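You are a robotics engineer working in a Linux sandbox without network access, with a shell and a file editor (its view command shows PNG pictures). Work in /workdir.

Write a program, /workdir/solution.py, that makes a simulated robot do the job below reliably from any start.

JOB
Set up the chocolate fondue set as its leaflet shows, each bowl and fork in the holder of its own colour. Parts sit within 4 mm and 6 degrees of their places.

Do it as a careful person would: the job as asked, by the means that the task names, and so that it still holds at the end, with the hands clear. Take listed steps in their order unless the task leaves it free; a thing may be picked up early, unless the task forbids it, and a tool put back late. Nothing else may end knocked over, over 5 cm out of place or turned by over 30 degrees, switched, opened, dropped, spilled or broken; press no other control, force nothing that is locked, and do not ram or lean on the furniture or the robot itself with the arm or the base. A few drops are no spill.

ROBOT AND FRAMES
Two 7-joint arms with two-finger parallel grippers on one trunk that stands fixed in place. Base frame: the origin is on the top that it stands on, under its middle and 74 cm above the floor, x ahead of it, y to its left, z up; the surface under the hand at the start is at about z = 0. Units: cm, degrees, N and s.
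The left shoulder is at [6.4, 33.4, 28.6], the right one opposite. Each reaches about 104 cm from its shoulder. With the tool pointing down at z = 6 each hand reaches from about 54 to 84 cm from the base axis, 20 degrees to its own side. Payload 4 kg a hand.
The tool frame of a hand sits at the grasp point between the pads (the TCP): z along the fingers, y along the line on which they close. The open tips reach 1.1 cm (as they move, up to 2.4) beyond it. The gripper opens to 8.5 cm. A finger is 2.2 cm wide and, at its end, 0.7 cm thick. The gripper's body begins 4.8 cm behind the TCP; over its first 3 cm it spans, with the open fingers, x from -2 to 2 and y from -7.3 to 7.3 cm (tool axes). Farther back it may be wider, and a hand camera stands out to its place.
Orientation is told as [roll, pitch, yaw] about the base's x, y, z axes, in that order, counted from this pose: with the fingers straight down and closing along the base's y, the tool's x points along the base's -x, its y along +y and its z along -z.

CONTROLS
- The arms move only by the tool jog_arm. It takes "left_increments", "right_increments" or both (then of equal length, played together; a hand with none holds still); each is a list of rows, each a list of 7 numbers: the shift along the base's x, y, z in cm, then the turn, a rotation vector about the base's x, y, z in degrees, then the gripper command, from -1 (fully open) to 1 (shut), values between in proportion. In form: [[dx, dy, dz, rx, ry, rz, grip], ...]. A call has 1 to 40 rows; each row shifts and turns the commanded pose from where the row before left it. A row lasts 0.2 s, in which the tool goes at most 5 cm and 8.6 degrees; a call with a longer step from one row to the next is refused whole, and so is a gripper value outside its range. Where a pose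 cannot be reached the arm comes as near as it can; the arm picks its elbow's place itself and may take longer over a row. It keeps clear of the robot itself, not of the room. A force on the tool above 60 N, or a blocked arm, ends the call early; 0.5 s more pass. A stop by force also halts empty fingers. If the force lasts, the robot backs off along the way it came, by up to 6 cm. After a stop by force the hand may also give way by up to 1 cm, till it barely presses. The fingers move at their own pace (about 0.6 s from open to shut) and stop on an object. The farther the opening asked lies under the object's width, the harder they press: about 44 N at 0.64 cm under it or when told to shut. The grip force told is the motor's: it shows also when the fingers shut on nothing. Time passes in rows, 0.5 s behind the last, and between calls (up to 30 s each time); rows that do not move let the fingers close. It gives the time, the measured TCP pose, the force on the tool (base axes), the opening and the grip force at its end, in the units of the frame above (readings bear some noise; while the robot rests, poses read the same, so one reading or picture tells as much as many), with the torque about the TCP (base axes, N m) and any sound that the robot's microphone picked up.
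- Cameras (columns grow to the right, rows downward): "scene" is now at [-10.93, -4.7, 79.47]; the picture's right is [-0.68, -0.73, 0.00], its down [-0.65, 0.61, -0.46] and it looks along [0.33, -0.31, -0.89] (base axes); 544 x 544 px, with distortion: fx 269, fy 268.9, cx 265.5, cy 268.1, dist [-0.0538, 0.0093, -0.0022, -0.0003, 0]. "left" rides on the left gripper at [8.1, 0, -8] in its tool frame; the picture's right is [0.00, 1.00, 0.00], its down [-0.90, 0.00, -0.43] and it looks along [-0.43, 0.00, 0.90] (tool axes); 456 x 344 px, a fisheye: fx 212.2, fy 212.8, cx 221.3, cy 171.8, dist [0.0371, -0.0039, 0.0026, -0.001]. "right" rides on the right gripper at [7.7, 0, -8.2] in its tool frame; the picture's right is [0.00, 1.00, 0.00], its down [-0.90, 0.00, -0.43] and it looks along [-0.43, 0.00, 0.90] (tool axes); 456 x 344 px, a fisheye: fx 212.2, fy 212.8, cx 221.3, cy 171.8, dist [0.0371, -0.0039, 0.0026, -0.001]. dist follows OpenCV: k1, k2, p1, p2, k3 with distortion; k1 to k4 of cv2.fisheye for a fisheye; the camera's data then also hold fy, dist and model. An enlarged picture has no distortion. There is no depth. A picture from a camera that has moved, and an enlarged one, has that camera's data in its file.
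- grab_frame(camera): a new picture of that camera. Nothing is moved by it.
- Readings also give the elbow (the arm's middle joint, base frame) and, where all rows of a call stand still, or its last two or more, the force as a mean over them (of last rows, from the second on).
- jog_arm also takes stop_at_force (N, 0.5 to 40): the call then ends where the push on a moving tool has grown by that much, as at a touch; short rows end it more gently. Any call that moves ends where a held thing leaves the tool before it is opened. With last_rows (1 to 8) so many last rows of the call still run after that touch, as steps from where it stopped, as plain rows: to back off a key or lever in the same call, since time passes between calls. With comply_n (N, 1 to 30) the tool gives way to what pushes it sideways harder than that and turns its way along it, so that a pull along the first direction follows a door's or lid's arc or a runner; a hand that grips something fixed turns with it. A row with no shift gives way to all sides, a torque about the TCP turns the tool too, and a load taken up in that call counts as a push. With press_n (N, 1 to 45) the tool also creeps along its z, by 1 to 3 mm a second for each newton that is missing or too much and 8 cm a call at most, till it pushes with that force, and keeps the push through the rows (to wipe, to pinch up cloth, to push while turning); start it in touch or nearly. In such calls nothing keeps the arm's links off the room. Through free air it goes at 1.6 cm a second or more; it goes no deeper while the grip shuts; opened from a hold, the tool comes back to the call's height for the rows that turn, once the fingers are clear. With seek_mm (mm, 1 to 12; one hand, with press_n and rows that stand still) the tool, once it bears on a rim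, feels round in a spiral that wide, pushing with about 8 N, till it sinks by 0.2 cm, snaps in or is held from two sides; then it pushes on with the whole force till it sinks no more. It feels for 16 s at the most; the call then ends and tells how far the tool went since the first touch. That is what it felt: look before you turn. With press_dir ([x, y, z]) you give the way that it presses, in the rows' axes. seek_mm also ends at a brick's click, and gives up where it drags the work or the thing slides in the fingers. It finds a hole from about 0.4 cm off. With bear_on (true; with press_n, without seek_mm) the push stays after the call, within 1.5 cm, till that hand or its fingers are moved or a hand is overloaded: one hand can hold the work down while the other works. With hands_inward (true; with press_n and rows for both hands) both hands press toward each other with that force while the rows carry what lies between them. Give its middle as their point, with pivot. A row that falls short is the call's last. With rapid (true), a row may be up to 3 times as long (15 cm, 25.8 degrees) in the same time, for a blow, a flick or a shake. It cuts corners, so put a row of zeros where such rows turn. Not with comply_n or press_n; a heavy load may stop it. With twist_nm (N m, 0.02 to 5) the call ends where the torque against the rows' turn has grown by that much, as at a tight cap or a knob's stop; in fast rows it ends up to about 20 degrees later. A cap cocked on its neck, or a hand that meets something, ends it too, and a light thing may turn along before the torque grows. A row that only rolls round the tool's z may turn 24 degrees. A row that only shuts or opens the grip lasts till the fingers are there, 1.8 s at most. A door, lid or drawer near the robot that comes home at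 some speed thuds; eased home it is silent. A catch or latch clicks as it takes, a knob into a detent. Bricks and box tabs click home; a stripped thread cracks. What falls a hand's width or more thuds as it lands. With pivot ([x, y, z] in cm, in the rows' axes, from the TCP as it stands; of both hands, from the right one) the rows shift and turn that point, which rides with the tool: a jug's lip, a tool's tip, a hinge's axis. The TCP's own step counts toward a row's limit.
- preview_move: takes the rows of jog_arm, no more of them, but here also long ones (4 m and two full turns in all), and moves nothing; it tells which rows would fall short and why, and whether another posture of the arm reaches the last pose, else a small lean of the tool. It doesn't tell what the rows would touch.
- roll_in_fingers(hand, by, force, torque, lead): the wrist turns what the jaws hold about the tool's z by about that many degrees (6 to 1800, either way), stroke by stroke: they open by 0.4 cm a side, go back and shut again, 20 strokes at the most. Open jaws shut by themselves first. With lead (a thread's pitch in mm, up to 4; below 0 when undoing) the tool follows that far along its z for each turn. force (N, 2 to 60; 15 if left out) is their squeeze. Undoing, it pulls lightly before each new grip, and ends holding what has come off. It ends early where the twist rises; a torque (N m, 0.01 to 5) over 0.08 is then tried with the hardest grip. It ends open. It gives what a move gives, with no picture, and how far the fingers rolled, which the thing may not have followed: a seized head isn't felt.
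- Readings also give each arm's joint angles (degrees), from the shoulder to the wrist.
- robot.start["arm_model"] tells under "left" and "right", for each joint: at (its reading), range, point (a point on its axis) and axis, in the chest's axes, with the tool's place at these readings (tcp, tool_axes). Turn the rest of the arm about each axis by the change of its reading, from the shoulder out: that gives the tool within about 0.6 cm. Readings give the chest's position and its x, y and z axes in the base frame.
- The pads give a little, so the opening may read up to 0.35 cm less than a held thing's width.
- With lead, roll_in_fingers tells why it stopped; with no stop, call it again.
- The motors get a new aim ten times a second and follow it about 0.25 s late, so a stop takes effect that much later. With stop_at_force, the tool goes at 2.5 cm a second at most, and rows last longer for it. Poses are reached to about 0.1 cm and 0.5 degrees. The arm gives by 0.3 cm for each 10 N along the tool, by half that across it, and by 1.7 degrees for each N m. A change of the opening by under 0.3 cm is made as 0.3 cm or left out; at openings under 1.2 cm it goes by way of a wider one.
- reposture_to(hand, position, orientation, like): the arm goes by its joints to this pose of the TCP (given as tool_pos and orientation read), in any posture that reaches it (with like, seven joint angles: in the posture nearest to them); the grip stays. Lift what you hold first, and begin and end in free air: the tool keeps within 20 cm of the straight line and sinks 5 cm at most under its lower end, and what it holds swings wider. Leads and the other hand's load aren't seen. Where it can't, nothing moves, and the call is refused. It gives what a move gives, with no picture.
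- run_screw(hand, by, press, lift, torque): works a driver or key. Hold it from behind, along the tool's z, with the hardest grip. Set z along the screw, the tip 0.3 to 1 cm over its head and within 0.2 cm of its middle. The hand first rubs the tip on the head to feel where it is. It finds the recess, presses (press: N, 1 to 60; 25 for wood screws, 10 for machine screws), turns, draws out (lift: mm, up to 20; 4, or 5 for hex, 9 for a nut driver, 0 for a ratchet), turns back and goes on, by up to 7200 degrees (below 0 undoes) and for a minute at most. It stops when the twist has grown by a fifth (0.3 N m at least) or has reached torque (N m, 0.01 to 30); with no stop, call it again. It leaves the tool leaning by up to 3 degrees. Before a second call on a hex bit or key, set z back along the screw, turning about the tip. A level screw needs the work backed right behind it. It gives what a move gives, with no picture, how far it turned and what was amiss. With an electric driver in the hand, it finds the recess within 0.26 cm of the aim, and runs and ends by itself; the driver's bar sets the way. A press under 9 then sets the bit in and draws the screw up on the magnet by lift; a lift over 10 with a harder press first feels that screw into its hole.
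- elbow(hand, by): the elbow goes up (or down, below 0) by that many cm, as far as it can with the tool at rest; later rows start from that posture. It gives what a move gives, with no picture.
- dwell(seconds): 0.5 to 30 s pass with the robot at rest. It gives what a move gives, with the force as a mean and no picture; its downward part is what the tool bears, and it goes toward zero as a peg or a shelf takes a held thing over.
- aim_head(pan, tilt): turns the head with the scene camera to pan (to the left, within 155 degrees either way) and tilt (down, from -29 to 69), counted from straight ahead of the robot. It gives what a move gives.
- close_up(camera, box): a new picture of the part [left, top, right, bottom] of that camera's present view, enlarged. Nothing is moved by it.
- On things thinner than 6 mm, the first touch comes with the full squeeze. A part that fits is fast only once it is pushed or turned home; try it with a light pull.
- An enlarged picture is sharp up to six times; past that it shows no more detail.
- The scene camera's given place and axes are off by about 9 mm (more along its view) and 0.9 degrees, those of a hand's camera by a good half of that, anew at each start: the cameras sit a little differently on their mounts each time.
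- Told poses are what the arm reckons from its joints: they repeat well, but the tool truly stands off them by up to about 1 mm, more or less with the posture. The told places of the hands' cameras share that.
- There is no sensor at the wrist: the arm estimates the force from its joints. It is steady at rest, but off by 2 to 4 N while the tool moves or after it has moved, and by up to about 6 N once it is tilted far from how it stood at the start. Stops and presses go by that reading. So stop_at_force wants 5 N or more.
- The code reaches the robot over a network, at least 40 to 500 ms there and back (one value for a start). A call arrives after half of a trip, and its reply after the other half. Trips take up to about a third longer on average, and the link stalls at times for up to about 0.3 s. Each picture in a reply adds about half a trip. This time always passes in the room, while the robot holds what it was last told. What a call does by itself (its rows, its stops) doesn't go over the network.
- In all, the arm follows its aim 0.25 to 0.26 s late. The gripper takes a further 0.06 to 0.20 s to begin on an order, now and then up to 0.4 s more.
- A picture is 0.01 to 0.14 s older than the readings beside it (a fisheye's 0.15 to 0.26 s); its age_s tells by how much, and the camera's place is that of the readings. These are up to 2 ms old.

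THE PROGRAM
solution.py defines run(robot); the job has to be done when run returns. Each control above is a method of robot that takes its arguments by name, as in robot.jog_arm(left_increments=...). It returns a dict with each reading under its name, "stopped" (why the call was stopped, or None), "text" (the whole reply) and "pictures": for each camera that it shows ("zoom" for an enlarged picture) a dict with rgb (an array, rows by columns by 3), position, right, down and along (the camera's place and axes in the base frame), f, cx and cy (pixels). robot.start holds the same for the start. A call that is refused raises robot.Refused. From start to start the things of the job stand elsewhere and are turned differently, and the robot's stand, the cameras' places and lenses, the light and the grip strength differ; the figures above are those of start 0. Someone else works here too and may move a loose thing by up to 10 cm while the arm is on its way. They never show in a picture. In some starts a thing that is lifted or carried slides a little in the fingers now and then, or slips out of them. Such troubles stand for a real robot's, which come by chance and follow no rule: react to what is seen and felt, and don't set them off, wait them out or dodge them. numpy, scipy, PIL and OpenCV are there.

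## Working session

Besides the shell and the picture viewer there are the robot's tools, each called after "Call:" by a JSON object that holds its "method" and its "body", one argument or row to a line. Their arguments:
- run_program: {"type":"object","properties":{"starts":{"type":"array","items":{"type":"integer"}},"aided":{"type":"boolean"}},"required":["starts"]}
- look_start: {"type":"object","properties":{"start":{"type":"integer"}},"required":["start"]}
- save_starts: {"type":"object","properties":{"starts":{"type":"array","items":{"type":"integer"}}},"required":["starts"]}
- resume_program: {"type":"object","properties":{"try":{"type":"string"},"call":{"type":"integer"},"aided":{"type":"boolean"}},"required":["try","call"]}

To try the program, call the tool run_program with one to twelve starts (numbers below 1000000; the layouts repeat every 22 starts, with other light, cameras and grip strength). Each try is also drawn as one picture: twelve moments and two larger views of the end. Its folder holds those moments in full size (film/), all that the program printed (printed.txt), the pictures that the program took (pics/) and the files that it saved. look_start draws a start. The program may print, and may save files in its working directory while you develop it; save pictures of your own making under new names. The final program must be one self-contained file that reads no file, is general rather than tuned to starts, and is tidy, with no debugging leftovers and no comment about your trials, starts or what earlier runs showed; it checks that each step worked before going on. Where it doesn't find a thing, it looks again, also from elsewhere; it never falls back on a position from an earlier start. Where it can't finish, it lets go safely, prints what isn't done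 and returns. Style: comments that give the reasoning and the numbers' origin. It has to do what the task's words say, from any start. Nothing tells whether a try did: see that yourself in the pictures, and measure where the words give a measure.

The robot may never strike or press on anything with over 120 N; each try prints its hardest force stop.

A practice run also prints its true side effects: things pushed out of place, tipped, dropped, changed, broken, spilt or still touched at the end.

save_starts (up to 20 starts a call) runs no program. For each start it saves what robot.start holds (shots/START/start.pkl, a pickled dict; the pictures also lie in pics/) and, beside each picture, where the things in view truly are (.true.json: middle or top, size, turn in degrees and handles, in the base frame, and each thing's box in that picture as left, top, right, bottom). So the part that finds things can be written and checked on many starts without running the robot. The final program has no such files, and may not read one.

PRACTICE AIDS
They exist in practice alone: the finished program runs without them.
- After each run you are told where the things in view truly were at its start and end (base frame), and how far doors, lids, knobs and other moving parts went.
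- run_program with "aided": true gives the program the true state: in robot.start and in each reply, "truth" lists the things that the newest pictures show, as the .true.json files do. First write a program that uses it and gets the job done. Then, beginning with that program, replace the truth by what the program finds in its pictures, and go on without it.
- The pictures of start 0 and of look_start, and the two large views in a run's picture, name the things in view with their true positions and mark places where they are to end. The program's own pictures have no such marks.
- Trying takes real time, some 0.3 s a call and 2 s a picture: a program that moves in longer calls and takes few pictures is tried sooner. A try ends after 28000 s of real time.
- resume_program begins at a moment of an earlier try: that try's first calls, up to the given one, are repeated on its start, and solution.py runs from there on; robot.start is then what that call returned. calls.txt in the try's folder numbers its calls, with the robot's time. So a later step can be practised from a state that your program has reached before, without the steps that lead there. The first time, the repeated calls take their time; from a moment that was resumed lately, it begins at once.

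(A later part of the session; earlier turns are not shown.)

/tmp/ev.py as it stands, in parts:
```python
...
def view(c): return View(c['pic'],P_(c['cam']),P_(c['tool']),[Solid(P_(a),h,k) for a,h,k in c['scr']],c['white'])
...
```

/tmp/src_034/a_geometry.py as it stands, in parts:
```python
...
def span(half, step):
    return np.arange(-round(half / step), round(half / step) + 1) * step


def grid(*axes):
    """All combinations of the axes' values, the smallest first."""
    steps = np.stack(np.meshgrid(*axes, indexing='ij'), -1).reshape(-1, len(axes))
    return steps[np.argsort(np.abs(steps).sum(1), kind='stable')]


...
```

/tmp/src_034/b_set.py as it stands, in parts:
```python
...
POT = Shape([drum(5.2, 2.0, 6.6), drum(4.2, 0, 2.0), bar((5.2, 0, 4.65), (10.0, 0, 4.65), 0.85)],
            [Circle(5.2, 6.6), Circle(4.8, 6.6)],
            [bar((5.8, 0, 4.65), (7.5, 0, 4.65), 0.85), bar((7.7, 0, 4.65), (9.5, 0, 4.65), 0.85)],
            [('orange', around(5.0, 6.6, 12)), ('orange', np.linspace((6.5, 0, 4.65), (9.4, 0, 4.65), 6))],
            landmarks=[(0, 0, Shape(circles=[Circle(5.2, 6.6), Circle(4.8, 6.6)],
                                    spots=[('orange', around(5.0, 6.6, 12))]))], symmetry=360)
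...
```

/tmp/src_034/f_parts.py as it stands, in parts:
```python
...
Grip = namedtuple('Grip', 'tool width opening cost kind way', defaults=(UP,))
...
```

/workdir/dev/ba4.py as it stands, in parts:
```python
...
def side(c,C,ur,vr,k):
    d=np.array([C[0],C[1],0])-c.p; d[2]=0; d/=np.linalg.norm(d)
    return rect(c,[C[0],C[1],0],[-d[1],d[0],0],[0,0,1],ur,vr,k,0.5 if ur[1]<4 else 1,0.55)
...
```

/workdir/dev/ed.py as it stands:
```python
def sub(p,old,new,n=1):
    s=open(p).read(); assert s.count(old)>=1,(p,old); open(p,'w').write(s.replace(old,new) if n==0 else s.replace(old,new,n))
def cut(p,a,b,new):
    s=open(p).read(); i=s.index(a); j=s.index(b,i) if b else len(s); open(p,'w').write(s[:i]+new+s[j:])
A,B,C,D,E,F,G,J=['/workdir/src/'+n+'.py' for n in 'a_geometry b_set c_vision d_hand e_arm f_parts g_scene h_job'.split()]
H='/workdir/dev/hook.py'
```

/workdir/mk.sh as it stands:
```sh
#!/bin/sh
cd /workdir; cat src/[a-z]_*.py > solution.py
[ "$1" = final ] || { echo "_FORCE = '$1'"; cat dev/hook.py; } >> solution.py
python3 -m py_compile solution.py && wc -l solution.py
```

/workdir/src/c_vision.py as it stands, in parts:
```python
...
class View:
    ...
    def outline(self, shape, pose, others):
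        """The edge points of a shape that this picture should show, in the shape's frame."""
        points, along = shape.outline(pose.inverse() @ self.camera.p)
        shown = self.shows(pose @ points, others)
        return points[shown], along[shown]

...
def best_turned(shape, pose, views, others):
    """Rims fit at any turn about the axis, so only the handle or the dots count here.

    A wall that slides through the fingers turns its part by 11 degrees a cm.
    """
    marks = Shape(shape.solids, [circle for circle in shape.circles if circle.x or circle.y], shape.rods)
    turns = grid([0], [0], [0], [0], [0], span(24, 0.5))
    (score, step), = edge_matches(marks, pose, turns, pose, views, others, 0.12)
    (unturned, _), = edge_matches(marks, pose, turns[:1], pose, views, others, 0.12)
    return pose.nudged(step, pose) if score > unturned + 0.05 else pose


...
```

```bash
cd /workdir; cat src/f_parts.py src/b_set.py
```

```text
# ------------------------------------------------------------------------------- parts and their grips

# A way to hold a part: outer and inner radius of the wall between the fingers (inner 0: across the
# whole part), the heights of the fingertips and of the wall's top, and the most the hand may lean.
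Hold = namedtuple('Hold', 'outer inner low top tilt')
# tool: its pose in the part's frame; kind: the same for grips that differ only by the part's symmetry;
# opening: that of the fingers as they come in; way: the direction in which the hand leaves.
Grip = namedtuple('Grip', 'tool width opening cost kind way', defaults=(UP,))


def pinch(hold, tilt, side=0):
    """The tool's pose for a hold on an upright part, closing along y, and the width that it holds."""
    # The piece of a leaning pad that is below the top reaches this far each way from the pad's
    # lowest corner; the part is centred on it. A pad is 2.2 cm wide.
    lean, bite, sign = np.radians(abs(tilt)), hold.top - hold.low, np.sign(tilt) or 1
    ahead, behind = min(2.2 * np.cos(lean), bite / (np.tan(lean) + 1e-9)), bite * np.tan(lean)
    width = 2 * hold.outer
    if hold.inner:    # the flat inner pad spans a chord of the wall
        width = hold.outer - np.sqrt(hold.inner ** 2 - (ahead + behind) ** 2 / 4)
    corner = np.array([sign * (behind - ahead) / 2, side * (hold.outer - width / 2), hold.low])
    R = leaning(0, tilt)
    return Pose(corner - R @ (1.1 * sign, 0, fingertip(width)), R), round(width, 1)


def is_lying(pose):
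    return angle_between(pose.axis, UP) > 40


class Thing:
    def __init__(self, name, shape):
        self.name, self.shape, self.pose = name, shape, None

    @property
    def solids(self):
        return [self.pose @ solid for solid in self.shape.solids] if self.pose else []

    @property
    def middle(self):
        return self.solids[0].pose.p

    def bounds(self, margin=0.0):
        return np.vstack([solid.grown(margin).skin(10) for solid in self.solids])


class Part(Thing):
    """seat: its place on the board; depth: how far it sinks in there; on: the part that carries it."""

    def __init__(self, name, shape, holds, seat, depth, on=None, slot=None):
        super().__init__(name, shape)
        self.holds, self.seat, self.depth, self.on = holds, Pose(seat), depth, on
        self.home = self.slot = slot    # its pose in the rack; slot only while it stands there
        self.rest = None    # its measured pose on the board, once it is seated
        self.tried = []    # the tool poses at which the hand has set out to take it
        self.play = IN_RACK if slot else ON_TABLE
        self.radius = shape.solids[0].half[0]
        self.is_rod, self.can_lie = self.radius < 1, 2 * self.radius < FULL_OPENING
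        self.is_fork = shape in FORKS.values()
        self.skin = np.vstack([solid.skin(1.0) for solid in shape.solids])

    @property
    def is_untouched(self):
        return self.play in (IN_RACK, ON_TABLE)

    def times_tried(self, tool):
        """How often it was tried with the fingers and the camera within 3 cm of where this pose has them."""
        marks = np.array([(0, 0, 0), (8, 0, -8)])
        return sum(np.linalg.norm(tool @ marks - earlier @ marks, axis=1).max() < 3 for earlier in self.tried)

    def standing_grips(self):
        for rank, hold in enumerate(self.holds):
            for tilt, side in grid(span(hold.tilt, 5), (1, -1) if hold.inner else (0,)):
                tool, width = pinch(hold, tilt, side)
                for azimuth in range(0, 360, 10):
                    turned = spun(azimuth) @ tool
                    if self.shape is not POT or abs(heading(turned.p)) > 50:    # clear of the handle
                        kind = rank, tilt, side, azimuth % (self.shape.symmetry or 10)
                        yield Grip(turned, width, width + 1.8, rank + (tilt / 25) ** 2, kind)

    def lying_grips(self, pose, rods, shares, bites, most_roll=12):
        """Grips across the rods of a fallen part, at shares of their half length, the tips passing the axis by a bite.

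        A hand that leans by 45 degrees can stand the part up in one turn. Beside something tall
        it also tips sideways.
        """
        for rod, *kind in product(rods, shares, bites, range(0, 360, 30), span(54, 9), span(most_roll, 12)):
            share, bite, yaw, tilt, roll = kind
            height = rod.pose.p[2] + share * rod.half[2]
            tool, width = pinch(Hold(rod.half[0], 0, -bite, max(0, -bite), tilt), tilt)
            frame = Pose(pose @ (height * UP), turn(z=heading(pose.axis) + yaw) @ turn(x=roll))
            tool = pose.inverse() @ frame @ tool
            # At the upper end of a fork's shaft, the pads would close on the handle instead.
            if abs(tool.R[2, 1]) < 0.1 and (rod is rods[0] or share < 1):
                cost = (tilt / 25) ** 2 + (angle_between(tool.axis, -UP) / 25) ** 2 + abs(roll) / 4 - bite
                yield Grip(tool, width, width + 1.1, cost - height / 10 + 4 * (abs(share) > 1), (width, *kind))

    def grips(self, pose):
        """The ways to take the part at a pose, the plainest first."""
        grips = []
        if not is_lying(pose):
            # The fingers close about level, and a rod's lower end points the camera's way to be seen.
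            grips = [grip for grip in self.standing_grips() if abs(pose.R[2] @ grip.tool.R[:, 1]) < 0.17
                     and not (self.is_rod and grip.tool.R[2, 0] > 0.01)]
        elif self.is_rod:    # flat on the table, it leaves 0.6 cm under its axis
            grips = self.lying_grips(pose, self.shape.rods, (-1.15, -0.7, 0, 0.7, 1.15), (0.9, 0.4))
        elif self.can_lie:
            grips = self.lying_grips(pose, self.shape.rods, (-0.7, 0, 0.7), (0.9, 0))
        return sorted(grips, key=lambda grip: grip.cost)

    def straddles(self, pose):
        """Ways to set the fingertips on a lying rod, 0.85 cm apart so that it cannot roll from under them."""
        grips = self.lying_grips(pose, self.shape.rods[:1], (-0.8, 0, 0.8), (-0.42,), most_roll=24)
        return [grip._replace(opening=0.85) for grip in grips]


def leaflet_steps():
    """The parts in the leaflet's order. The fingertips stay 0.25 cm or more above each holder's rim."""
    cup = Part('burner cup', CUP, [Hold(2.4, 0, 0.75, 2.1, 45)], (0, 0, BOARD_TOP), 0.5)
    light = Part('tea light', TEA_LIGHT, [Hold(1.9, 0, 0.8, 1.55, 40)], (0, 0, BOARD_TOP + 1.4), 0.7)
    legs = [Part(f'leg {i + 1}', LEG, [Hold(0.6, 0, 4.5, 7.5, 45)], (*LEG_SOCKETS[i], BOARD_TOP), 1.8,
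                 slot=RACK_LEGS[i]) for i in range(3)]
    ring = Part('pot ring', RING, [Hold(6.4, 3.5, 0.35, 1.8, 25)], (0, 0, 7.9), 1.2)
    # Beside the column and the ring there is room only for a hand that holds the bowl by its wall.
    bowls = [Part(f'{colour} bowl', BOWLS[colour], [Hold(2.7, 0, 1.1, 3.2, 45), Hold(2.7, 2.4, 1.5, 3.2, 40)],
                  (*place, BOARD_TOP), 0.6) for colour, place in BOWL_HOLDERS.items()]
    pot = Part('pot', POT, [Hold(5.2, 4.8, 4.0, 6.6, 30)], (0, 0, 9.1), 0.6, ring)
    lid = Part('lid', LID, [Hold(1.2, 0, 2.2, 3.6, 30)], (0, 0, 15.1), 0.6, pot)
    forks = [Part(f'{colour} fork', FORKS[colour], [Hold(0.6, 0, 12.2, 15.5, 45)], (*place, BOARD_TOP), 6.0,
                  slot=RACK_FORKS[colour]) for colour, place in FORK_TUBES.items()]
    return [cup, light, *legs, ring, *bowls, pot, lid, *forks]


# ------------------------------------------------------------------------------------ the fondue set

# The side of a circle that shows as an edge, seen from the camera. On a black thing only the contour
# shows: its side is a pair, the slopes of the two faces that meet there, of which just one is seen.
ALL, NEAR, FAR = 0, 1, -1
Circle = namedtuple('Circle', 'radius z side x y', defaults=(ALL, 0.0, 0.0))


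class Shape:
    """A thing in its own frame: the origin is under its middle, z is up.

    solids: what it fills; circles and rods: what shows as edges; spots: (colour, points) pairs;
    landmarks: (x, y, shape) of round features to search for; symmetry: the least turn that
    leaves it the same, 0 if it is round.
    """

    def __init__(self, solids=(), circles=(), rods=(), spots=(), landmarks=None, symmetry=0):
        self.solids, self.circles, self.rods, self.spots = solids, circles, rods, spots
        self.landmarks, self.symmetry = landmarks or [(0, 0, self)], symmetry

    def outline(self, eye=None):
        """Edge points and their directions as seen from an eye; without one, the upper rims only."""
        edges = [(np.zeros((0, 3)), np.zeros((0, 3)), np.zeros(0, bool))]
        for c in self.circles:
            out = around(1, 0, 16 if eye is None else int(20 + 14 * c.radius))
            ring = out * c.radius + (c.x, c.y, c.z)
            if eye is None:
                shown = np.full(len(out), c.side == ALL and c.z > 0.5)
            elif c.side in (ALL, NEAR, FAR):
                shown = (c.side == ALL) | (c.side * (unit(eye - ring) * out).sum(1) > 0.1)
            else:
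                normals = [np.cos(slope) * out + np.sin(slope) * UP for slope in np.radians(c.side)]
                shown = ((eye - ring) * normals).sum(2).prod(0) < 0
            edges.append((ring[shown], np.cross(UP, out[shown]), np.full(shown.sum(), c.side != ALL)))
        for rod in self.rods if eye is not None else ():
            x, y, _ = rod.pose.inverse() @ eye
            radius, length = rod.half[0], rod.half[2]
            if np.hypot(x, y) > 1.5 * radius:
                heights = np.linspace(-length, length, int(3 + 8 * length))
                for side in np.array([1, -1]) * np.arccos(radius / np.hypot(x, y)):
                    t = np.arctan2(y, x) + side
                    line = radius * np.array([np.cos(t), np.sin(t), 0]) + np.outer(heights, UP)
                    along = np.tile(np.sign(side) * rod.pose.axis, (len(line), 1))
                    edges.append((rod.pose @ line, along, np.zeros(len(line), bool)))
        points, along, halved = map(np.concatenate, zip(*edges))
        shown = np.ones(len(points), bool)
        for solid in self.solids if eye is not None else ():
            # Half circles may lie in a hollow, which the solid round them does not model.
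            shown &= (solid.grown(-0.03).entry(eye, points) > 1) | halved & (solid.distance(points) < 0.1)
        return points[shown], along[shown]


def column(low, high, x=0.0, y=0.0):
    return np.c_[np.full(5, x), np.full(5, y), np.linspace(low, high, 5)]


# The board's x points to its front edge, the one between the red and the green holder.
BOARD_TOP = 1.6
BOWL_HOLDERS = {'blue': (-7.5, -9.5), 'red': (7.5, -9.5), 'yellow': (-7.5, 9.5), 'green': (7.5, 9.5)}
FORK_TUBES = {'blue': (-1.9, -11.2), 'red': (1.9, -11.2), 'yellow': (-1.9, 11.2), 'green': (1.9, 11.2)}
LEG_SOCKETS = around(5.2, 0, 3, first=60)[:, :2]

# The rack's x points from the row of forks to the row of legs.
RACK_TOP = 0.8
RACK_LEGS = [Pose((0, y, RACK_TOP)) for y in (-5, 0, 5)]
RACK_FORKS = {colour: Pose((-4.3, y, RACK_TOP))
              for colour, y in (('blue', -6.9), ('green', -2.3), ('yellow', 2.3), ('red', 6.9))}


def board_shape():
    solids = [block((-11, 11), (-13, 13), (0, BOARD_TOP - 0.05)), drum(2.85, BOARD_TOP, 2.1)]
    circles = [Circle(2.85, 2.1, FAR), Circle(2.85, BOARD_TOP, NEAR), Circle(2.45, BOARD_TOP, FAR),
               Circle(2.45, 1.95, NEAR)]
    rods, spots, landmarks = [], [], []
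    for colour, (x, y) in BOWL_HOLDERS.items():
        solids.append(drum(3.15, BOARD_TOP, 2.2, x, y))
        circles += [Circle(3.15, 2.2, ALL, x, y), Circle(3.15, BOARD_TOP, NEAR, x, y),
                    Circle(2.75, BOARD_TOP, FAR, x, y)]
        spots.append((colour, around(2.95, 2.0, 12, x, y)))
        if colour != 'yellow':    # too like the wood to be searched for
            rim = Shape(circles=[Circle(2.95, 2.0)], spots=[(colour, around(2.95, 2.0, 12))])
            landmarks.append((x, y, rim))
    for colour, (x, y) in FORK_TUBES.items():
        solids.append(drum(0.785, BOARD_TOP, 7.6, x, y))
        circles.append(Circle(0.785, 7.6, ALL, x, y))
        rods.append(drum(0.785, 2.0, 7.3, x, y))
        spots.append((colour, column(2.5, 7.0, x, y)))
    for x, y in LEG_SOCKETS:
        solids.append(drum(1.0, BOARD_TOP, 3.4, x, y))
        circles += [Circle(1.0, 3.4, FAR, x, y), Circle(1.0, BOARD_TOP, NEAR, x, y)]
        rods.append(drum(1.0, 1.9, 3.1, x, y))
    return Shape(solids, circles, rods, spots, landmarks, symmetry=360)


def bowl_shape(colour):
    return Shape([drum(2.7, 0, 3.2)], [Circle(2.7, 3.2), Circle(2.4, 3.2), Circle(2.7, 0.1)],
                 [drum(2.7, 0.4, 2.9)], [(colour, around(2.5, 3.15, 12))])


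def fork_shape(colour):
    """The handle has 2 mm chamfers. The prongs mirror their surroundings and give no sure edges."""
    return Shape([drum(0.6, 9.4, 15.3), drum(0.4, 9.2, 15.5), drum(0.2, 0, 9.2)],
                 [Circle(0.4, 15.5), Circle(0.6, 15.3), Circle(0.6, 9.4), Circle(0.4, 9.2)],
                 [drum(0.6, 9.7, 15.0), drum(0.2, 2.8, 8.7)], [(colour, column(10.0, 15.0))])


LEG = Shape([drum(0.6, 0, 7.5)],
            [Circle(0.45, 7.5, (45, 90)), Circle(0.6, 7.35, (0, 45)),
             Circle(0.6, 0.15, (0, -45)), Circle(0.45, 0, (-45, -90))],
            [drum(0.6, 0.4, 7.1)], [('black', column(2.2, 7.0))])
CUP = Shape([drum(2.4, 0, 2.1)],
            [Circle(2.4, 2.1), Circle(2.1, 2.1, NEAR), Circle(1.95, 1.95, FAR), Circle(2.4, 0.05)],
            [drum(2.4, 0.4, 1.8)], [('plain', around(1.5, 2.0, 8))])
TEA_LIGHT = Shape([drum(1.9, 0, 1.55)], [Circle(1.9, 1.55), Circle(1.9, 0.05)],
                  [drum(1.9, 0.3, 1.3)], [('cream', around(1.2, 1.5, 8))])
# The ring's sockets lie under its white dots.
RING = Shape([drum(6.4, 1.2, 1.8)] + [drum(1.1, 0, 1.2, x, y) for x, y in LEG_SOCKETS],
             [Circle(6.4, 1.8, FAR), Circle(6.4, 1.2, NEAR), Circle(3.5, 1.6, NEAR), Circle(3.5, 1.2, FAR)]
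             + [Circle(0.5, 1.8, ALL, x, y) for x, y in LEG_SOCKETS],
             spots=[('black', around(4.2, 1.8, 6)), ('pale', around(5.2, 1.8, 3, first=60))],
             landmarks=[(0, 0, Shape(circles=[Circle(6.4, 1.5), Circle(3.5, 1.5)],
                                     spots=[('black', around(4.2, 1.8, 8))]))], symmetry=120)
# The pot's handle points along its x.
POT = Shape([drum(5.2, 2.0, 6.6), drum(4.2, 0, 2.0), bar((5.2, 0, 4.65), (10.0, 0, 4.65), 0.85)],
            [Circle(5.2, 6.6), Circle(4.8, 6.6)],
            [bar((5.8, 0, 4.65), (7.5, 0, 4.65), 0.85), bar((7.7, 0, 4.65), (9.5, 0, 4.65), 0.85)],
            [('orange', around(5.0, 6.6, 12)), ('orange', np.linspace((6.5, 0, 4.65), (9.4, 0, 4.65), 6))],
            landmarks=[(0, 0, Shape(circles=[Circle(5.2, 6.6), Circle(4.8, 6.6)],
                                    spots=[('orange', around(5.0, 6.6, 12))]))], symmetry=360)
LID = Shape([drum(5.3, 0, 0.83), drum(3.0, 0.83, 1.5), drum(1.1, 1.5, 3.6)],
            [Circle(5.3, 0.83), Circle(1.1, 3.5, FAR)], [drum(1.1, 2.7, 3.3)],
            [('orange', np.vstack([around(4.3, 1.0, 8), around(2.5, 1.4, 4)]))])
# The leaflet is 42 cm wide and leans back by 26 degrees from its lower edge.
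SHEET = Pose(R=turn(y=-26))
LEAFLET = Shape([SHEET @ block((-3, 0), (-21, 21), (0, 36))],
                rods=[SHEET @ bar(a, b, 0.01) for a, b in (((0, -21, 0.2), (0, 21, 0.2)),
                      ((0, -21, 0), (0, -21, 28)), ((0, 21, 0), (0, 21, 28)))])
BOARD = board_shape()
BOWLS = {colour: bowl_shape(colour) for colour in BOWL_HOLDERS}
FORKS = {colour: fork_shape(colour) for colour in FORK_TUBES}


def rack_shape(items=()):
    """The rack. Counting the (slot, shape) items that stand in it as part of it makes it easy to find."""
    tubes = [drum(0.8, RACK_TOP, 6.8, *slot.p[:2]) for slot in RACK_FORKS.values()]
    sockets = [drum(1.0, RACK_TOP, 2.0, *slot.p[:2]) for slot in RACK_LEGS]
    solids = [block((-6.8, 2.5), (-9.5, 9.5), (0, RACK_TOP - 0.05)), *tubes, *sockets]
    return Shape(solids + [slot @ solid for slot, shape in items for solid in shape.solids],
                 [Circle(s.half[0], s.pose.p[2] + s.half[2], ALL, *s.pose.p[:2]) for s in tubes + sockets],
                 tubes + [slot @ LEG.rods[0] for slot, shape in items if shape is LEG],
                 [(colour, slot @ points) for slot, shape in items for colour, points in shape.spots],
                 [(*slot.p[:2], Shape(spots=[(shape.spots[0][0], column(11, 16))]))
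                  for slot, shape in items if shape is not LEG], symmetry=360)
```

```bash
cd /workdir; cat src/h_job.py
```

```text
# ------------------------------------------------------------------------------------------ the job

STAND_OFF = 7.0    # from this far off, the camera sees the part past the fingers
# The holders' chamfers catch an error of 0.2 cm. After a miss the part is measured anew and then
# offered beside the aim, most of all along x, the line of sight, where the camera measures worst.
OFFERS = (0, 0), (0, 0), (0.25, 0), (-0.25, 0), (0, 0.2), (0, -0.2), (0.45, 0), (-0.45, 0)
# For each attempt at a part: the hand's favoured yaw, so that a setback is not met the same way again,
# and the most it may slant at the goal. From 75 degrees on, the camera sees little of the board.
ATTEMPTS = (0, 75), (0, 75), (70, 75), (-70, 75), (0, 95), (120, 75), (-120, 95), (0, 75), (0, 95)


class Job(Scene):
    most_slant = ATTEMPTS[0][1]
    way_out = None    # the pose to back out to, while the hand is down between things

    # ---- choosing how to hold a part

    def goal(self, part):
        """Where the part is to be: on its seat, shifted halfway with the part that carries it, to suit both."""
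        shift = (part.on.rest.p - part.on.seat.p) * (0.5, 0.5, 0) if part.on and part.on.rest else 0
        return self.board.pose @ part.seat.shifted(shift)

    def ease_of(self, tool, opening, solids, way=UP):
        """The awkwardness of coming straight to a pose and leaving again."""
        tools = [tool] + [tool.shifted(0.5 * UP + far * way) for far in (2.2, 4.8, 7.5)]
        return self.awkwardness(tools, opening, solids) + abs(self.arm.polar(tool)[0][3] - self.favoured_yaw) / 200

    def hidden_share(self, part, pose, tool):
        """How much of a part other things hide from the camera."""
        eye, points = (tool @ self.arm.told_mount).p, pose @ part.skin[::1 + len(part.skin) // 30]
        return np.any([solid.entry(eye, points) < 1 for solid in self.solids(part)], 0).mean()

    def best_placing(self, part, held, width):
        """(cost, tool pose) of the easiest way to hold the part at its goal."""
        # A rod has to point the camera's way, to be measured, and a fork has to be held by its handle.
        most_slant = 85 if part.shape is LEG else self.most_slant    # a short rod keeps its holder in sight
        if angle_between(held.axis, -UP) > most_slant or part.is_rod and (held.axis[0] > 0.2 or width < 1):
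            return np.inf, None
        solids = self.obstacles(part)
        tools = [self.goal(part) @ spun(angle) @ held.inverse() for angle in range(0, 360, part.shape.symmetry or 10)]
        return cheapest(*((self.ease_of(tool, width + 1, solids), tool) for tool in tools))

    def can_pass(self, part, pose, way, far, room=0):
        """Whether the part can go that far along a way and keep that much room, or as much as it has now."""
        solids, points = self.obstacles(part), pose @ part.skin
        passed = np.vstack([points + 0.3 * UP + step * way for step in np.arange(far + 0.5)])
        return (gaps(passed, solids, 1) > np.minimum(gaps(points, solids, 1), room) - 0.25).all()

    def ways_out(self, part, pose):
        """The directions in which a part can be drawn to where it is free to rise, the steepest first."""
        if not is_lying(pose):
            return [pose.axis if angle_between(pose.axis, UP) > 10 else UP]
        ways = [UP] + [turn(z=heading(pose.axis) + azimuth) @ turn(y=slope) @ UP
                       for slope in (35, 75) for azimuth in range(0, 360, 45)]
        return [way for way in ways if self.can_pass(part, pose, way, STAND_OFF)
                and self.can_pass(part, pose.shifted(STAND_OFF * way), UP, 12, room=1)]

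    def best_grip(self, part, pose):
        """(cost, grip) of the grip that is easiest at both ends.

        One that takes the part but does not suit the goal is the last resort: the part is then
        set aside and taken anew.
        """
        solids, ways, placings, best = self.obstacles(part), self.ways_out(part, pose), {}, (np.inf, None)
        for grip in part.grips(pose):
            tool, least = pose @ grip.tool, grip.cost + placings.get(grip.kind, 0)
            if least >= best[0] or self.awkwardness([tool], grip.opening, solids) >= best[0]:
                continue
            for way in ways:
                cost = grip.cost + 10 * (1 - way[2]) + self.ease_of(tool, grip.opening, solids, way)
                if cost < best[0]:
                    if grip.kind not in placings:
                        held = grip.tool.inverse()
                        # The hand can lean far only one way, and that way has to right the part.
                        resort = 40 if part.is_rod or held.axis[0] < -0.1 else 55
                        placings[grip.kind] = min(resort, self.best_placing(part, held, grip.width)[0])
                    cost += placings[grip.kind] + 10 * self.hidden_share(part, pose, tool) ** 2
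                    cost += 10 * part.times_tried(tool)    # what failed once would likely fail again
                    best = cheapest(best, (cost, grip._replace(way=way)))
                if cost < np.inf:
                    break
        return best

    def best_drag(self, part):
        """(cost, grip, shift) with which the fingertips draw a lying rod lengthwise to where it can be taken."""
        solids, along, best = self.obstacles(part), unit(part.pose.axis * (1, 1, 0)), (np.inf, None, None)
        grips = [grip for grip in part.straddles(part.pose)
                 if self.ease_of(part.pose @ grip.tool, grip.opening, solids) < np.inf]
        for way, far in product((along, -along), (3, 6, 9) if grips else ()):
            end = part.pose.shifted(far * way)
            if self.can_pass(part, part.pose, way, far) and self.inner_table.distance(end @ part.skin).max() < 2:
                afterwards = far + min(100, self.best_grip(part, end)[0])
                for grip in grips:
                    tools = [(part.pose @ grip.tool).shifted(step * way) for step in range(far + 1)]
                    cost = afterwards + angle_between(tools[0].axis, -UP) / 10
                    if cost < best[0]:
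                        best = cheapest(best, (cost + self.awkwardness(tools, grip.opening, solids), grip, far * way))
        return best

    # ---- taking a part

    @property
    def holding(self):
        return self.load and self.arm.width > self.grip.width / 2

    def come_before(self, part, grip):
        """Bring the fingers before the part and measure it; returns the view and the grip's tool pose."""
        self.arm.opening, off = grip.opening, 0.5 * UP + (STAND_OFF - 0.5) * grip.way
        self.travel((part.pose @ grip.tool).shifted(off))
        views = self.arm.look(part.bounds(1.5))
        if self.measure(part, views, part.play) < part.play.proof:
            raise Setback('it is not where it was')
        self.way_out = (part.pose @ grip.tool).shifted(off)
        self.arm.move(self.way_out)
        return views, part.pose @ grip.tool

    def drag_out(self, part):
        """Wedged between the fingertips, a rod follows them rather than what it lies on."""
        _, grip, shift = self.best_drag(part)
        if grip:
            _, tool = self.come_before(part, grip)
            self.arm.feel(tool.shifted(-part.radius * UP), pace=0.5)
            self.way_out = None
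            self.arm.wipe(shift)
            part.pose = part.pose.shifted(shift)

    def take(self, part):
        arm, (cost, grip) = self.arm, self.best_grip(part, part.pose)
        is_lying_rod = part.is_rod and is_lying(part.pose)
        if is_lying_rod and part.shape is LEG:    # both its ends are alike
            flipped = part.pose @ Pose(2 * LEG.solids[0].pose.p, turn(x=180))
            cost, grip, part.pose = cheapest((cost, grip, part.pose), (*self.best_grip(part, flipped), flipped))
        if not grip:
            if is_lying_rod:
                self.drag_out(part)
            raise Setback('there is no room to take it')
        part.tried.append(part.pose @ grip.tool)
        views, tool = self.come_before(part, grip)
        # A lying rod leaves 0.6 cm under its axis, so the tips feel for what it lies on.
        deeper = 0.3 * is_lying_rod
        if not arm.feel(tool.shifted(0.5 * UP), tool.shifted(-deeper * UP), pace=0.5):
            if arm.tool.p[2] - tool.p[2] > deeper:
                raise Setback('the fingers met something')
            arm.move(arm.tool.shifted(0.15 * UP))
        # Someone may have moved it meanwhile, so the last look has to show it by itself, if it can.
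        views += arm.look(part.bounds(1.0))
        settled = part.play._replace(search=(0,) * 6)
        is_gone = self.hidden_share(part, part.pose, tool) < 0.7 and self.measure(part, views[1:], settled) < SEEN
        if is_gone or self.measure(part, views, settled) < part.play.proof:
            raise Setback('it is not where it was')
        arm.set_opening(0)
        if not max(grip.width - 0.5, grip.width / 2) < arm.width < grip.width + 0.6:
            raise Setback('the fingers did not close on it')
        # Closing centres the part and lays its axis along the pads.
        seen = views[1].tool.inverse() @ part.pose
        self.held = Pose(seen.p, swing(seen.axis, seen.axis * (1, 0, 1)) @ seen.R)
        self.held.p[1] = grip.tool.inverse().p[1]
        # A standing part is lifted 2 cm more than a socket or tube is deep.
        far = part.depth + 1.5 if part.is_untouched else STAND_OFF
        self.load, self.grip, self.way_out, part.slot, part.play = part, grip, None, None, FALLEN
        arm.move(arm.aim.shifted(0.5 * UP), arm.aim.shifted(0.5 * UP + far * grip.way), pace=1.0)

    # ---- setting it in

    def errors(self, part):
        """How far the part is from its goal: sideways at the holder's mouth, up, in tilt and in turn."""
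        off = self.goal(part).inverse() @ part.pose
        step = part.shape.symmetry
        twist = abs(wrap(heading(off.R[:, 0]) * 360 / step) * step / 360) if step else 0
        return np.hypot(*(off @ (part.depth * UP))[:2]), off.p[2], angle_between(off.axis, UP), twist

    def check_seat(self, part):
        """Note whether the part, as last measured, sits within the 4 mm and 6 degrees."""
        sideways, up, tilt, twist = self.errors(part)
        # A part that is perched on its holder has one side raised by the holder's depth, 0.5 cm or
        # more. A fork leans in its tube, which puts it up to 0.25 cm farther aside.
        raised = abs(up) + part.radius * np.sin(np.radians(tilt))
        seated = sideways < 0.4 + 0.04 * part.depth and raised < 0.4 and max(tilt, twist) < 6
        part.rest = self.board.pose.inverse() @ part.pose if seated else None
        return seated

    def aligned(self, part, tool):
        """The tool pose nearest to the given one that holds the part at its goal."""
        goal, now = self.goal(part), tool @ self.held
        angle = heading(goal.R.T @ swing(now.axis, goal.axis) @ now.R[:, 0])
        step = part.shape.symmetry
        return goal @ spun(step * round(angle / step) if step else angle) @ self.held.inverse()

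    def sight(self, part):
        """Measure the held part and the board from one place, so that the camera's errors cancel.

        Returns the tool's pose, or None if the board is not where it was.
        """
        part.pose = self.arm.aim @ self.held
        views = self.arm.look(part.bounds(1.5), None)
        if not self.holding or self.measure_load(views[:1]) < SEEN:
            raise Setback('it is not seen in the fingers')
        return views[0].tool if self.measure_board(views) > SEEN else None

    def hover(self, part, height):
        """Bring the part that high over its goal; returns the tool pose that would seat it."""
        for _ in range(4):
            cost, tool = self.best_placing(part, self.held, self.grip.width)
            if cost == np.inf:
                raise Setback('it cannot be set in as it is held')
            self.travel(tool.shifted(height * UP))
            tool = self.sight(part)
            sideways, _, tilt, _ = self.errors(part)
            if not tool:
                self.look_for(self.board, self.find_standing, self.board.middle)
            elif sideways < 0.6 and tilt < 3:
                return self.aligned(part, tool)
        raise Setback('it does not come over its holder')

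    def has_sunk_in(self, part):
        part.pose = self.arm.tool @ self.held
        if self.errors(part)[1] > 0.25:    # on a rim it stops 0.5 cm or more higher
            return False
        # A rod can also glance off and sink beside its holder, 1 cm or more from the middle.
        return not part.is_rod or self.sight(part) and self.errors(part)[0] < 0.6

    def let_go(self):
        self.arm.set_opening(self.arm.width + 1.0)
        self.load = None
        self.arm.move(self.arm.aim.shifted(STAND_OFF * UP), pace=1.5)

    def put(self, part):
        arm, height = self.arm, part.depth + 3.5
        for offer in OFFERS:
            tool = self.hover(part, height)
            tool = tool.shifted(level(tool) @ (*offer, 0))
            arm.move(tool.shifted(height * UP), tool.shifted((part.depth + 1.0) * UP), pace=1.0)
            arm.touch(tool.shifted(-0.2 * UP), pace=0.25)
            if self.has_sunk_in(part):
                break
            arm.move(tool.shifted(height * UP), pace=1.0)
        else:
            raise Setback('it does not go in')
        part.pose = self.aligned(part, arm.tool) @ self.held
        self.let_go()
        views = arm.look(part.bounds(1.5), None)
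        self.measure_board(views)
        if self.measure(part, views[:1], IN_SEAT) < SEEN or not self.check_seat(part):
            raise Setback('it does not sit right')

    # ---- after a setback

    def free_places(self, part):
        """The roomiest places on the table, 7 cm apart."""
        table = self.inner_table
        places = table.pose.p * (1, 1, 0) + grid(*(span(half - 4, 2) for half in table.half[:2]), [0])
        room, roomy = self.room_at(places + UP, part), []
        while len(roomy) < 24 and room.max() > 2.5:
            roomy.append(places[room.argmax()])
            room[np.linalg.norm(places - roomy[-1], axis=1) < 7] = 0
        return roomy

    def regrips(self, part, rest):
        """For each lean of the hand, one grip that takes the part from the table and suits the goal."""
        found = {}
        for grip in part.grips(rest):
            tool = rest @ grip.tool
            lean = round(10 * tool.R[2, 0])
            if (lean not in found and (tool @ hand_points(grip.opening))[:, 2].min() > -0.1
                    and self.best_placing(part, grip.tool.inverse(), grip.width)[0] < 30):
                found[lean] = grip
        return found.values()

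    def best_resting(self, part, slant):
        """(cost, tool pose) that lays the held part on free table at a slant, where it is best taken anew."""
        R = turn(y=slant) @ turn(z=90 - heading(self.held.R[1]))
        points = part.skin @ R.T
        rest = Pose(-np.r_[(points.min(0) + points.max(0))[:2] / 2, points[:, 2].min()], R)
        # Where the fingertips reach lower than the part, it drops that last bit.
        drop = max(0, 0.25 - (rest @ self.held.inverse() @ hand_points(self.grip.width))[:, 2].min())
        regrips = () if slant % 90 else self.regrips(part, rest)    # from a slant it will tip
        solids, best = self.obstacles(), (np.inf, None)
        things = [solid for solid in solids if solid is not TABLE]
        for place, yaw in product(self.free_places(part) if drop < 1 else (), range(0, 360, 20)):
            pose = Pose(place) @ spun(yaw) @ rest
            tool, skin = pose.shifted(drop * UP) @ self.held.inverse(), pose @ part.skin
            cost = drop + np.linalg.norm(place - self.arm.aim.p) / 30 + self.ease_of(tool, self.grip.width + 1, solids)
            if cost < best[0] and self.inner_table.distance(skin).max() < 0 and gaps(skin, things, 1.5).min() >= 1.5:
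                takings = [grip.cost + self.ease_of(pose @ grip.tool, grip.opening, solids) for grip in regrips]
                # Failing these, a far place is better: there the hand can lean both ways.
                cost += min(takings + [50 - self.arm.polar(tool)[0][0] / 4])
                best = cheapest(best, (cost, tool))
        return best

    def set_aside(self, part):
        """Lay the held part on the table, as near to upright as the hand allows."""
        # A round part tips upright from 50 degrees, and onto its side from 70 to 110.
        slants = (90, 75, 60) if part.is_rod else (0, 30, 45, 90, 75, 105, 180) if part.can_lie else (0,)
        tools = (cheapest(self.best_resting(part, slant), self.best_resting(part, -slant))[1] for slant in slants)
        tool = next(filter(None, tools), None)
        if tool:
            with suppress(Setback):
                self.travel(tool.shifted(4 * UP))
        # The part may sit otherwise than is thought, so it is let go only where it is felt to rest.
        lowest = (self.arm.aim @ self.held @ part.skin)[:, 2].min()
        if self.holding:
            self.arm.feel(self.arm.aim.shifted(-(lowest + 1) * UP), pace=0.3)
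        part.pose = self.arm.tool @ self.held
        self.let_go()

    def free_hand(self, part):
        """Leave the hand empty, open and above everything."""
        arm = self.arm
        if self.load:    # fingers that have lost a wide part take a moment to meet
            arm.set_opening(0)
        if self.holding:
            self.set_aside(part)
        elif self.load:
            part.pose, self.load = arm.tool @ self.held, None
        arm.set_opening(max(arm.opening, arm.width + 1.0))
        if self.way_out:
            arm.follow([arm.aim.shifted(0.5 * UP), self.way_out], 1.0)
        arm.follow([arm.aim.shifted(max(20 - arm.aim.p[2], 0.1) * UP)], 2.0)
        arm.set_opening(FULL_OPENING)
        self.way_out = None

    def find_again(self, part, may_stand):
        """A part that was never lifted has most likely just been moved, alone or with its rack."""
        thing = self.rack if part.slot else part
        if may_stand and part.is_untouched:
            return self.look_for(thing, self.find_standing, thing.middle)
        near = part.middle if part.pose else None
        part.pose = part.slot = part.rest = None
        self.look_for(part, self.find_fallen, near)

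    # ---- the whole

    def settle(self, part, lost=False):
        """Get a part onto its seat from wherever it is; False if every attempt failed."""
        for attempt, (self.favoured_yaw, self.most_slant) in enumerate(ATTEMPTS):
            try:
                if attempt or lost:
                    self.free_hand(part)
                    self.find_again(part, may_stand=attempt < 2)
                if not self.check_seat(part):
                    self.take(part)
                    self.put(part)
                return True
            except (Setback, self.arm.robot.Refused) as setback:
                print(f'{part.name}: {setback}')
        self.free_hand(part)
        return False

    def inspect(self):
        """Look the finished set over; returns the parts that are not seen on their seats.

        The others are hidden under the pot and the lid, which would not sit right without them.
        """
        whole = np.vstack([thing.bounds(1.0) for thing in (self.board, *self.parts)])
        views = self.views_of(self.board.pose @ (8 * UP), 34, (-70, 0, 70), whole)
        self.measure_board(views)
        exposed = [part for part in self.parts if part.name.endswith(('bowl', 'lid', 'fork'))]
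        return [part for part in exposed if self.measure(part, views, IN_SEAT) < SEEN or not self.check_seat(part)]

    def work(self):
        for _ in range(3):
            try:
                self.survey()
                break
            except Setback as setback:
                print(f'survey: {setback}')
        else:
            return
        # The leaflet's order binds, so the work ends at a part that cannot be seated.
        if all(self.settle(part) for part in self.parts):
            for part in self.inspect():
                self.settle(part, lost=True)


def run(robot):
    job = Job(robot)
    try:
        park_left_arm(robot)
        job.work()
    except (Setback, robot.Refused) as reason:
        print(f'stopped: {reason}')
    missing = [part.name for part in job.parts if not part.rest]
    print('Not done: ' + ', '.join(missing) if missing else 'The fondue set is set up.')
```

```bash
cd /workdir; cat > /tmp/e1.py <<'EOF'
import sys; sys.path.insert(0,'dev')
from ed import *
sub(C,'''    turns = grid([0], [0], [0], [0], [0], span(24, 0.5))
''','''    if sum(len(view.outline(marks, pose, others)[0]) for view in views) < 15:    # a few points fit anywhere
        return pose
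    turns = grid([0], [0], [0], [0], [0], span(24, 0.5))
''')
sub(F,'''                        yield Grip(turned, width, width + 1.8, rank + (tilt / 25) ** 2, kind)
''','''                        # Only the handle shows how the pot is turned, so it should be on the camera's side.
                        unseen = self.shape is POT and turned.R[0, 0] < 0.3
                        yield Grip(turned, width, width + 1.8, rank + (tilt / 25) ** 2 + 4 * unseen, kind)
''')
EOF
python3 /tmp/e1.py; awk 'length>120' src/*.py; ./mk.sh ''; cat dev/lib.py | head -20; (python3 /tmp/yaw.py 0 > /tmp/y0.txt 2>&1 &  python3 /tmp/yaw.py 1 > /tmp/y1.txt 2>&1; wait); cat /tmp/y0.txt /tmp/y1.txt
```

```text
1942 solution.py
"dev: load the sources as one namespace"
import glob,types,sys,pickle,json,time
sol=types.ModuleType('sol')
exec(compile(''.join(open(f).read() for f in sorted(glob.glob('/workdir/src/[a-z]_*.py'))),'sol','exec'),sol.__dict__)
globals().update({k:v for k,v in sol.__dict__.items() if not k.startswith('__')})
np.set_printoptions(precision=2,suppress=True,linewidth=170)
def overlay(view,items,size=456,gamma=0.8,others=()):
    k=size/view.size[0]
    im=cv2.resize((255*view.rgb[...,::-1]**gamma).astype(np.uint8),(size,size),interpolation=cv2.INTER_CUBIC)
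    for it in items:
        shape,pose=it[:2]; col=it[2] if len(it)>2 else (255,0,255)
        P,_=view.outline(shape,pose,others)
        for u in view.project(pose@P): cv2.circle(im,tuple(int(v) for v in np.round(((u+.5)*k-.5)*16)),11,col,-1,cv2.LINE_AA,4)
    return im
def mosaic(ims,cols,out='/tmp/a.png'):
    ims=list(ims)
    while len(ims)%cols: ims.append(ims[0]*0)
    cv2.imwrite(out,np.vstack([np.hstack(ims[i:i+cols]) for i in range(0,len(ims),cols)]))
def truth_pose(t):
    n=t['name']; c=np.array(t['centre'],float); yaw=t['yaw']
   vis 0.98 -0.20 38;   vis 0.94 -0.34 38;   vis 0.97 0.16 38;   vis -0.77 -0.63 5;   vis 0.96 0.15 38;   vis 0.98 -0.19 38;   vis 1.00 -0.01 38;   vis 0.87 -0.50 38;   vis 0.50 0.85 38;   vis 0.98 -0.17 38;   vis 0.87 -0.50 38;   vis 0.91 0.33 38;   vis 0.98 -0.18 38;   vis 0.35 0.94 33;   vis 0.91 0.35 38;   vis 0.99 -0.17 38;   vis 0.98 0.22 38;   vis 1.00 0.02 38;   vis 0.97 0.17 38;   vis 0.97 -0.22 38;   vis 0.98 -0.22 38;   vis 0.86 -0.51 38;   vis 0.93 0.13 38;('pot ring', 'measure') 96 median [0.17 0.09 0.76 0.16 0.09 0.76] max [0.59 0.19 0.86 0.59 0.19 0.85]
('pot ring', 'measure_load') 22 median [0.27 0.08 0.78 0.26 0.09 0.78] max [0.67 0.16 0.9  0.71 0.17 0.91]
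('pot', 'measure') 93 median [0.25 0.11 0.92 0.22 0.11 0.92] max [1.46 0.24 1.   0.86 0.24 1.  ]
('pot', 'measure_load') 23 median [0.4  0.11 0.85 0.35 0.11 0.85] max [0.96 0.21 0.96 1.19 0.19 0.96]
   vis -0.87 0.50 0;
 025_start19 320 pot measure [5.2  0.2  0.83 0.44 0.08 0.88]

 025_start19 323 pot measure [6.17 0.27 0.82 0.18 0.04 0.97]

 025_start19 327 pot measure [ 7.47  0.37  0.75 -0.12  0.1   0.93]

 025_start19 327 pot measure [7.42 0.32 0.77 0.16 0.06 0.93]
   vis 0.87 0.43 38;
 025_start19 332 pot measure_load [ 5.82  0.35  0.73 -0.21  0.15  0.89]

 025_start19 339 pot measure [ 6.84  0.29  0.83 -0.24  0.12  0.89]
   vis 0.87 -0.50 38;   vis 0.91 0.35 38;   vis 0.94 -0.34 38;   vis 0.97 -0.22 38;   vis 0.35 0.94 34;   vis -0.86 -0.50 7;
 028_start34 266 pot measure [ 3.22  0.19  0.92 -0.3   0.16  0.93]
   vis 0.94 -0.34 38;   vis 1.00 -0.01 38;   vis 0.97 0.16 38;   vis 0.98 -0.17 38;   vis 0.94 -0.35 38;   vis 0.35 0.94 34;   vis 1.00 -0.00 38;   vis 0.92 0.17 38;   vis -0.87 -0.50 3;   vis 0.94 -0.34 38;   vis 0.98 0.22 38;
 033_start59 399 pot measure_load [-4.21  0.16  0.83  0.14  0.01  0.89]

 033_start59 406 pot measure [-5.1   0.22  0.82 -0.7   0.1   0.91]
   vis 0.48 0.86 38;   vis 1.00 0.01 38;('pot ring', 'measure') 93 median [0.25 0.08 0.79 0.26 0.08 0.79] max [0.61 0.18 0.92 0.61 0.18 0.91]
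('pot ring', 'measure_load') 34 median [0.37 0.1  0.71 0.36 0.11 0.71] max [0.8  0.22 0.93 0.79 0.2  0.93]
('pot', 'measure') 92 median [0.32 0.1  0.94 0.3  0.1  0.94] max [7.47 0.37 1.   0.97 0.24 1.  ]
('pot', 'measure_load') 21 median [0.42 0.15 0.86 0.37 0.13 0.87] max [5.82 0.35 0.94 1.04 0.24 0.96]
```

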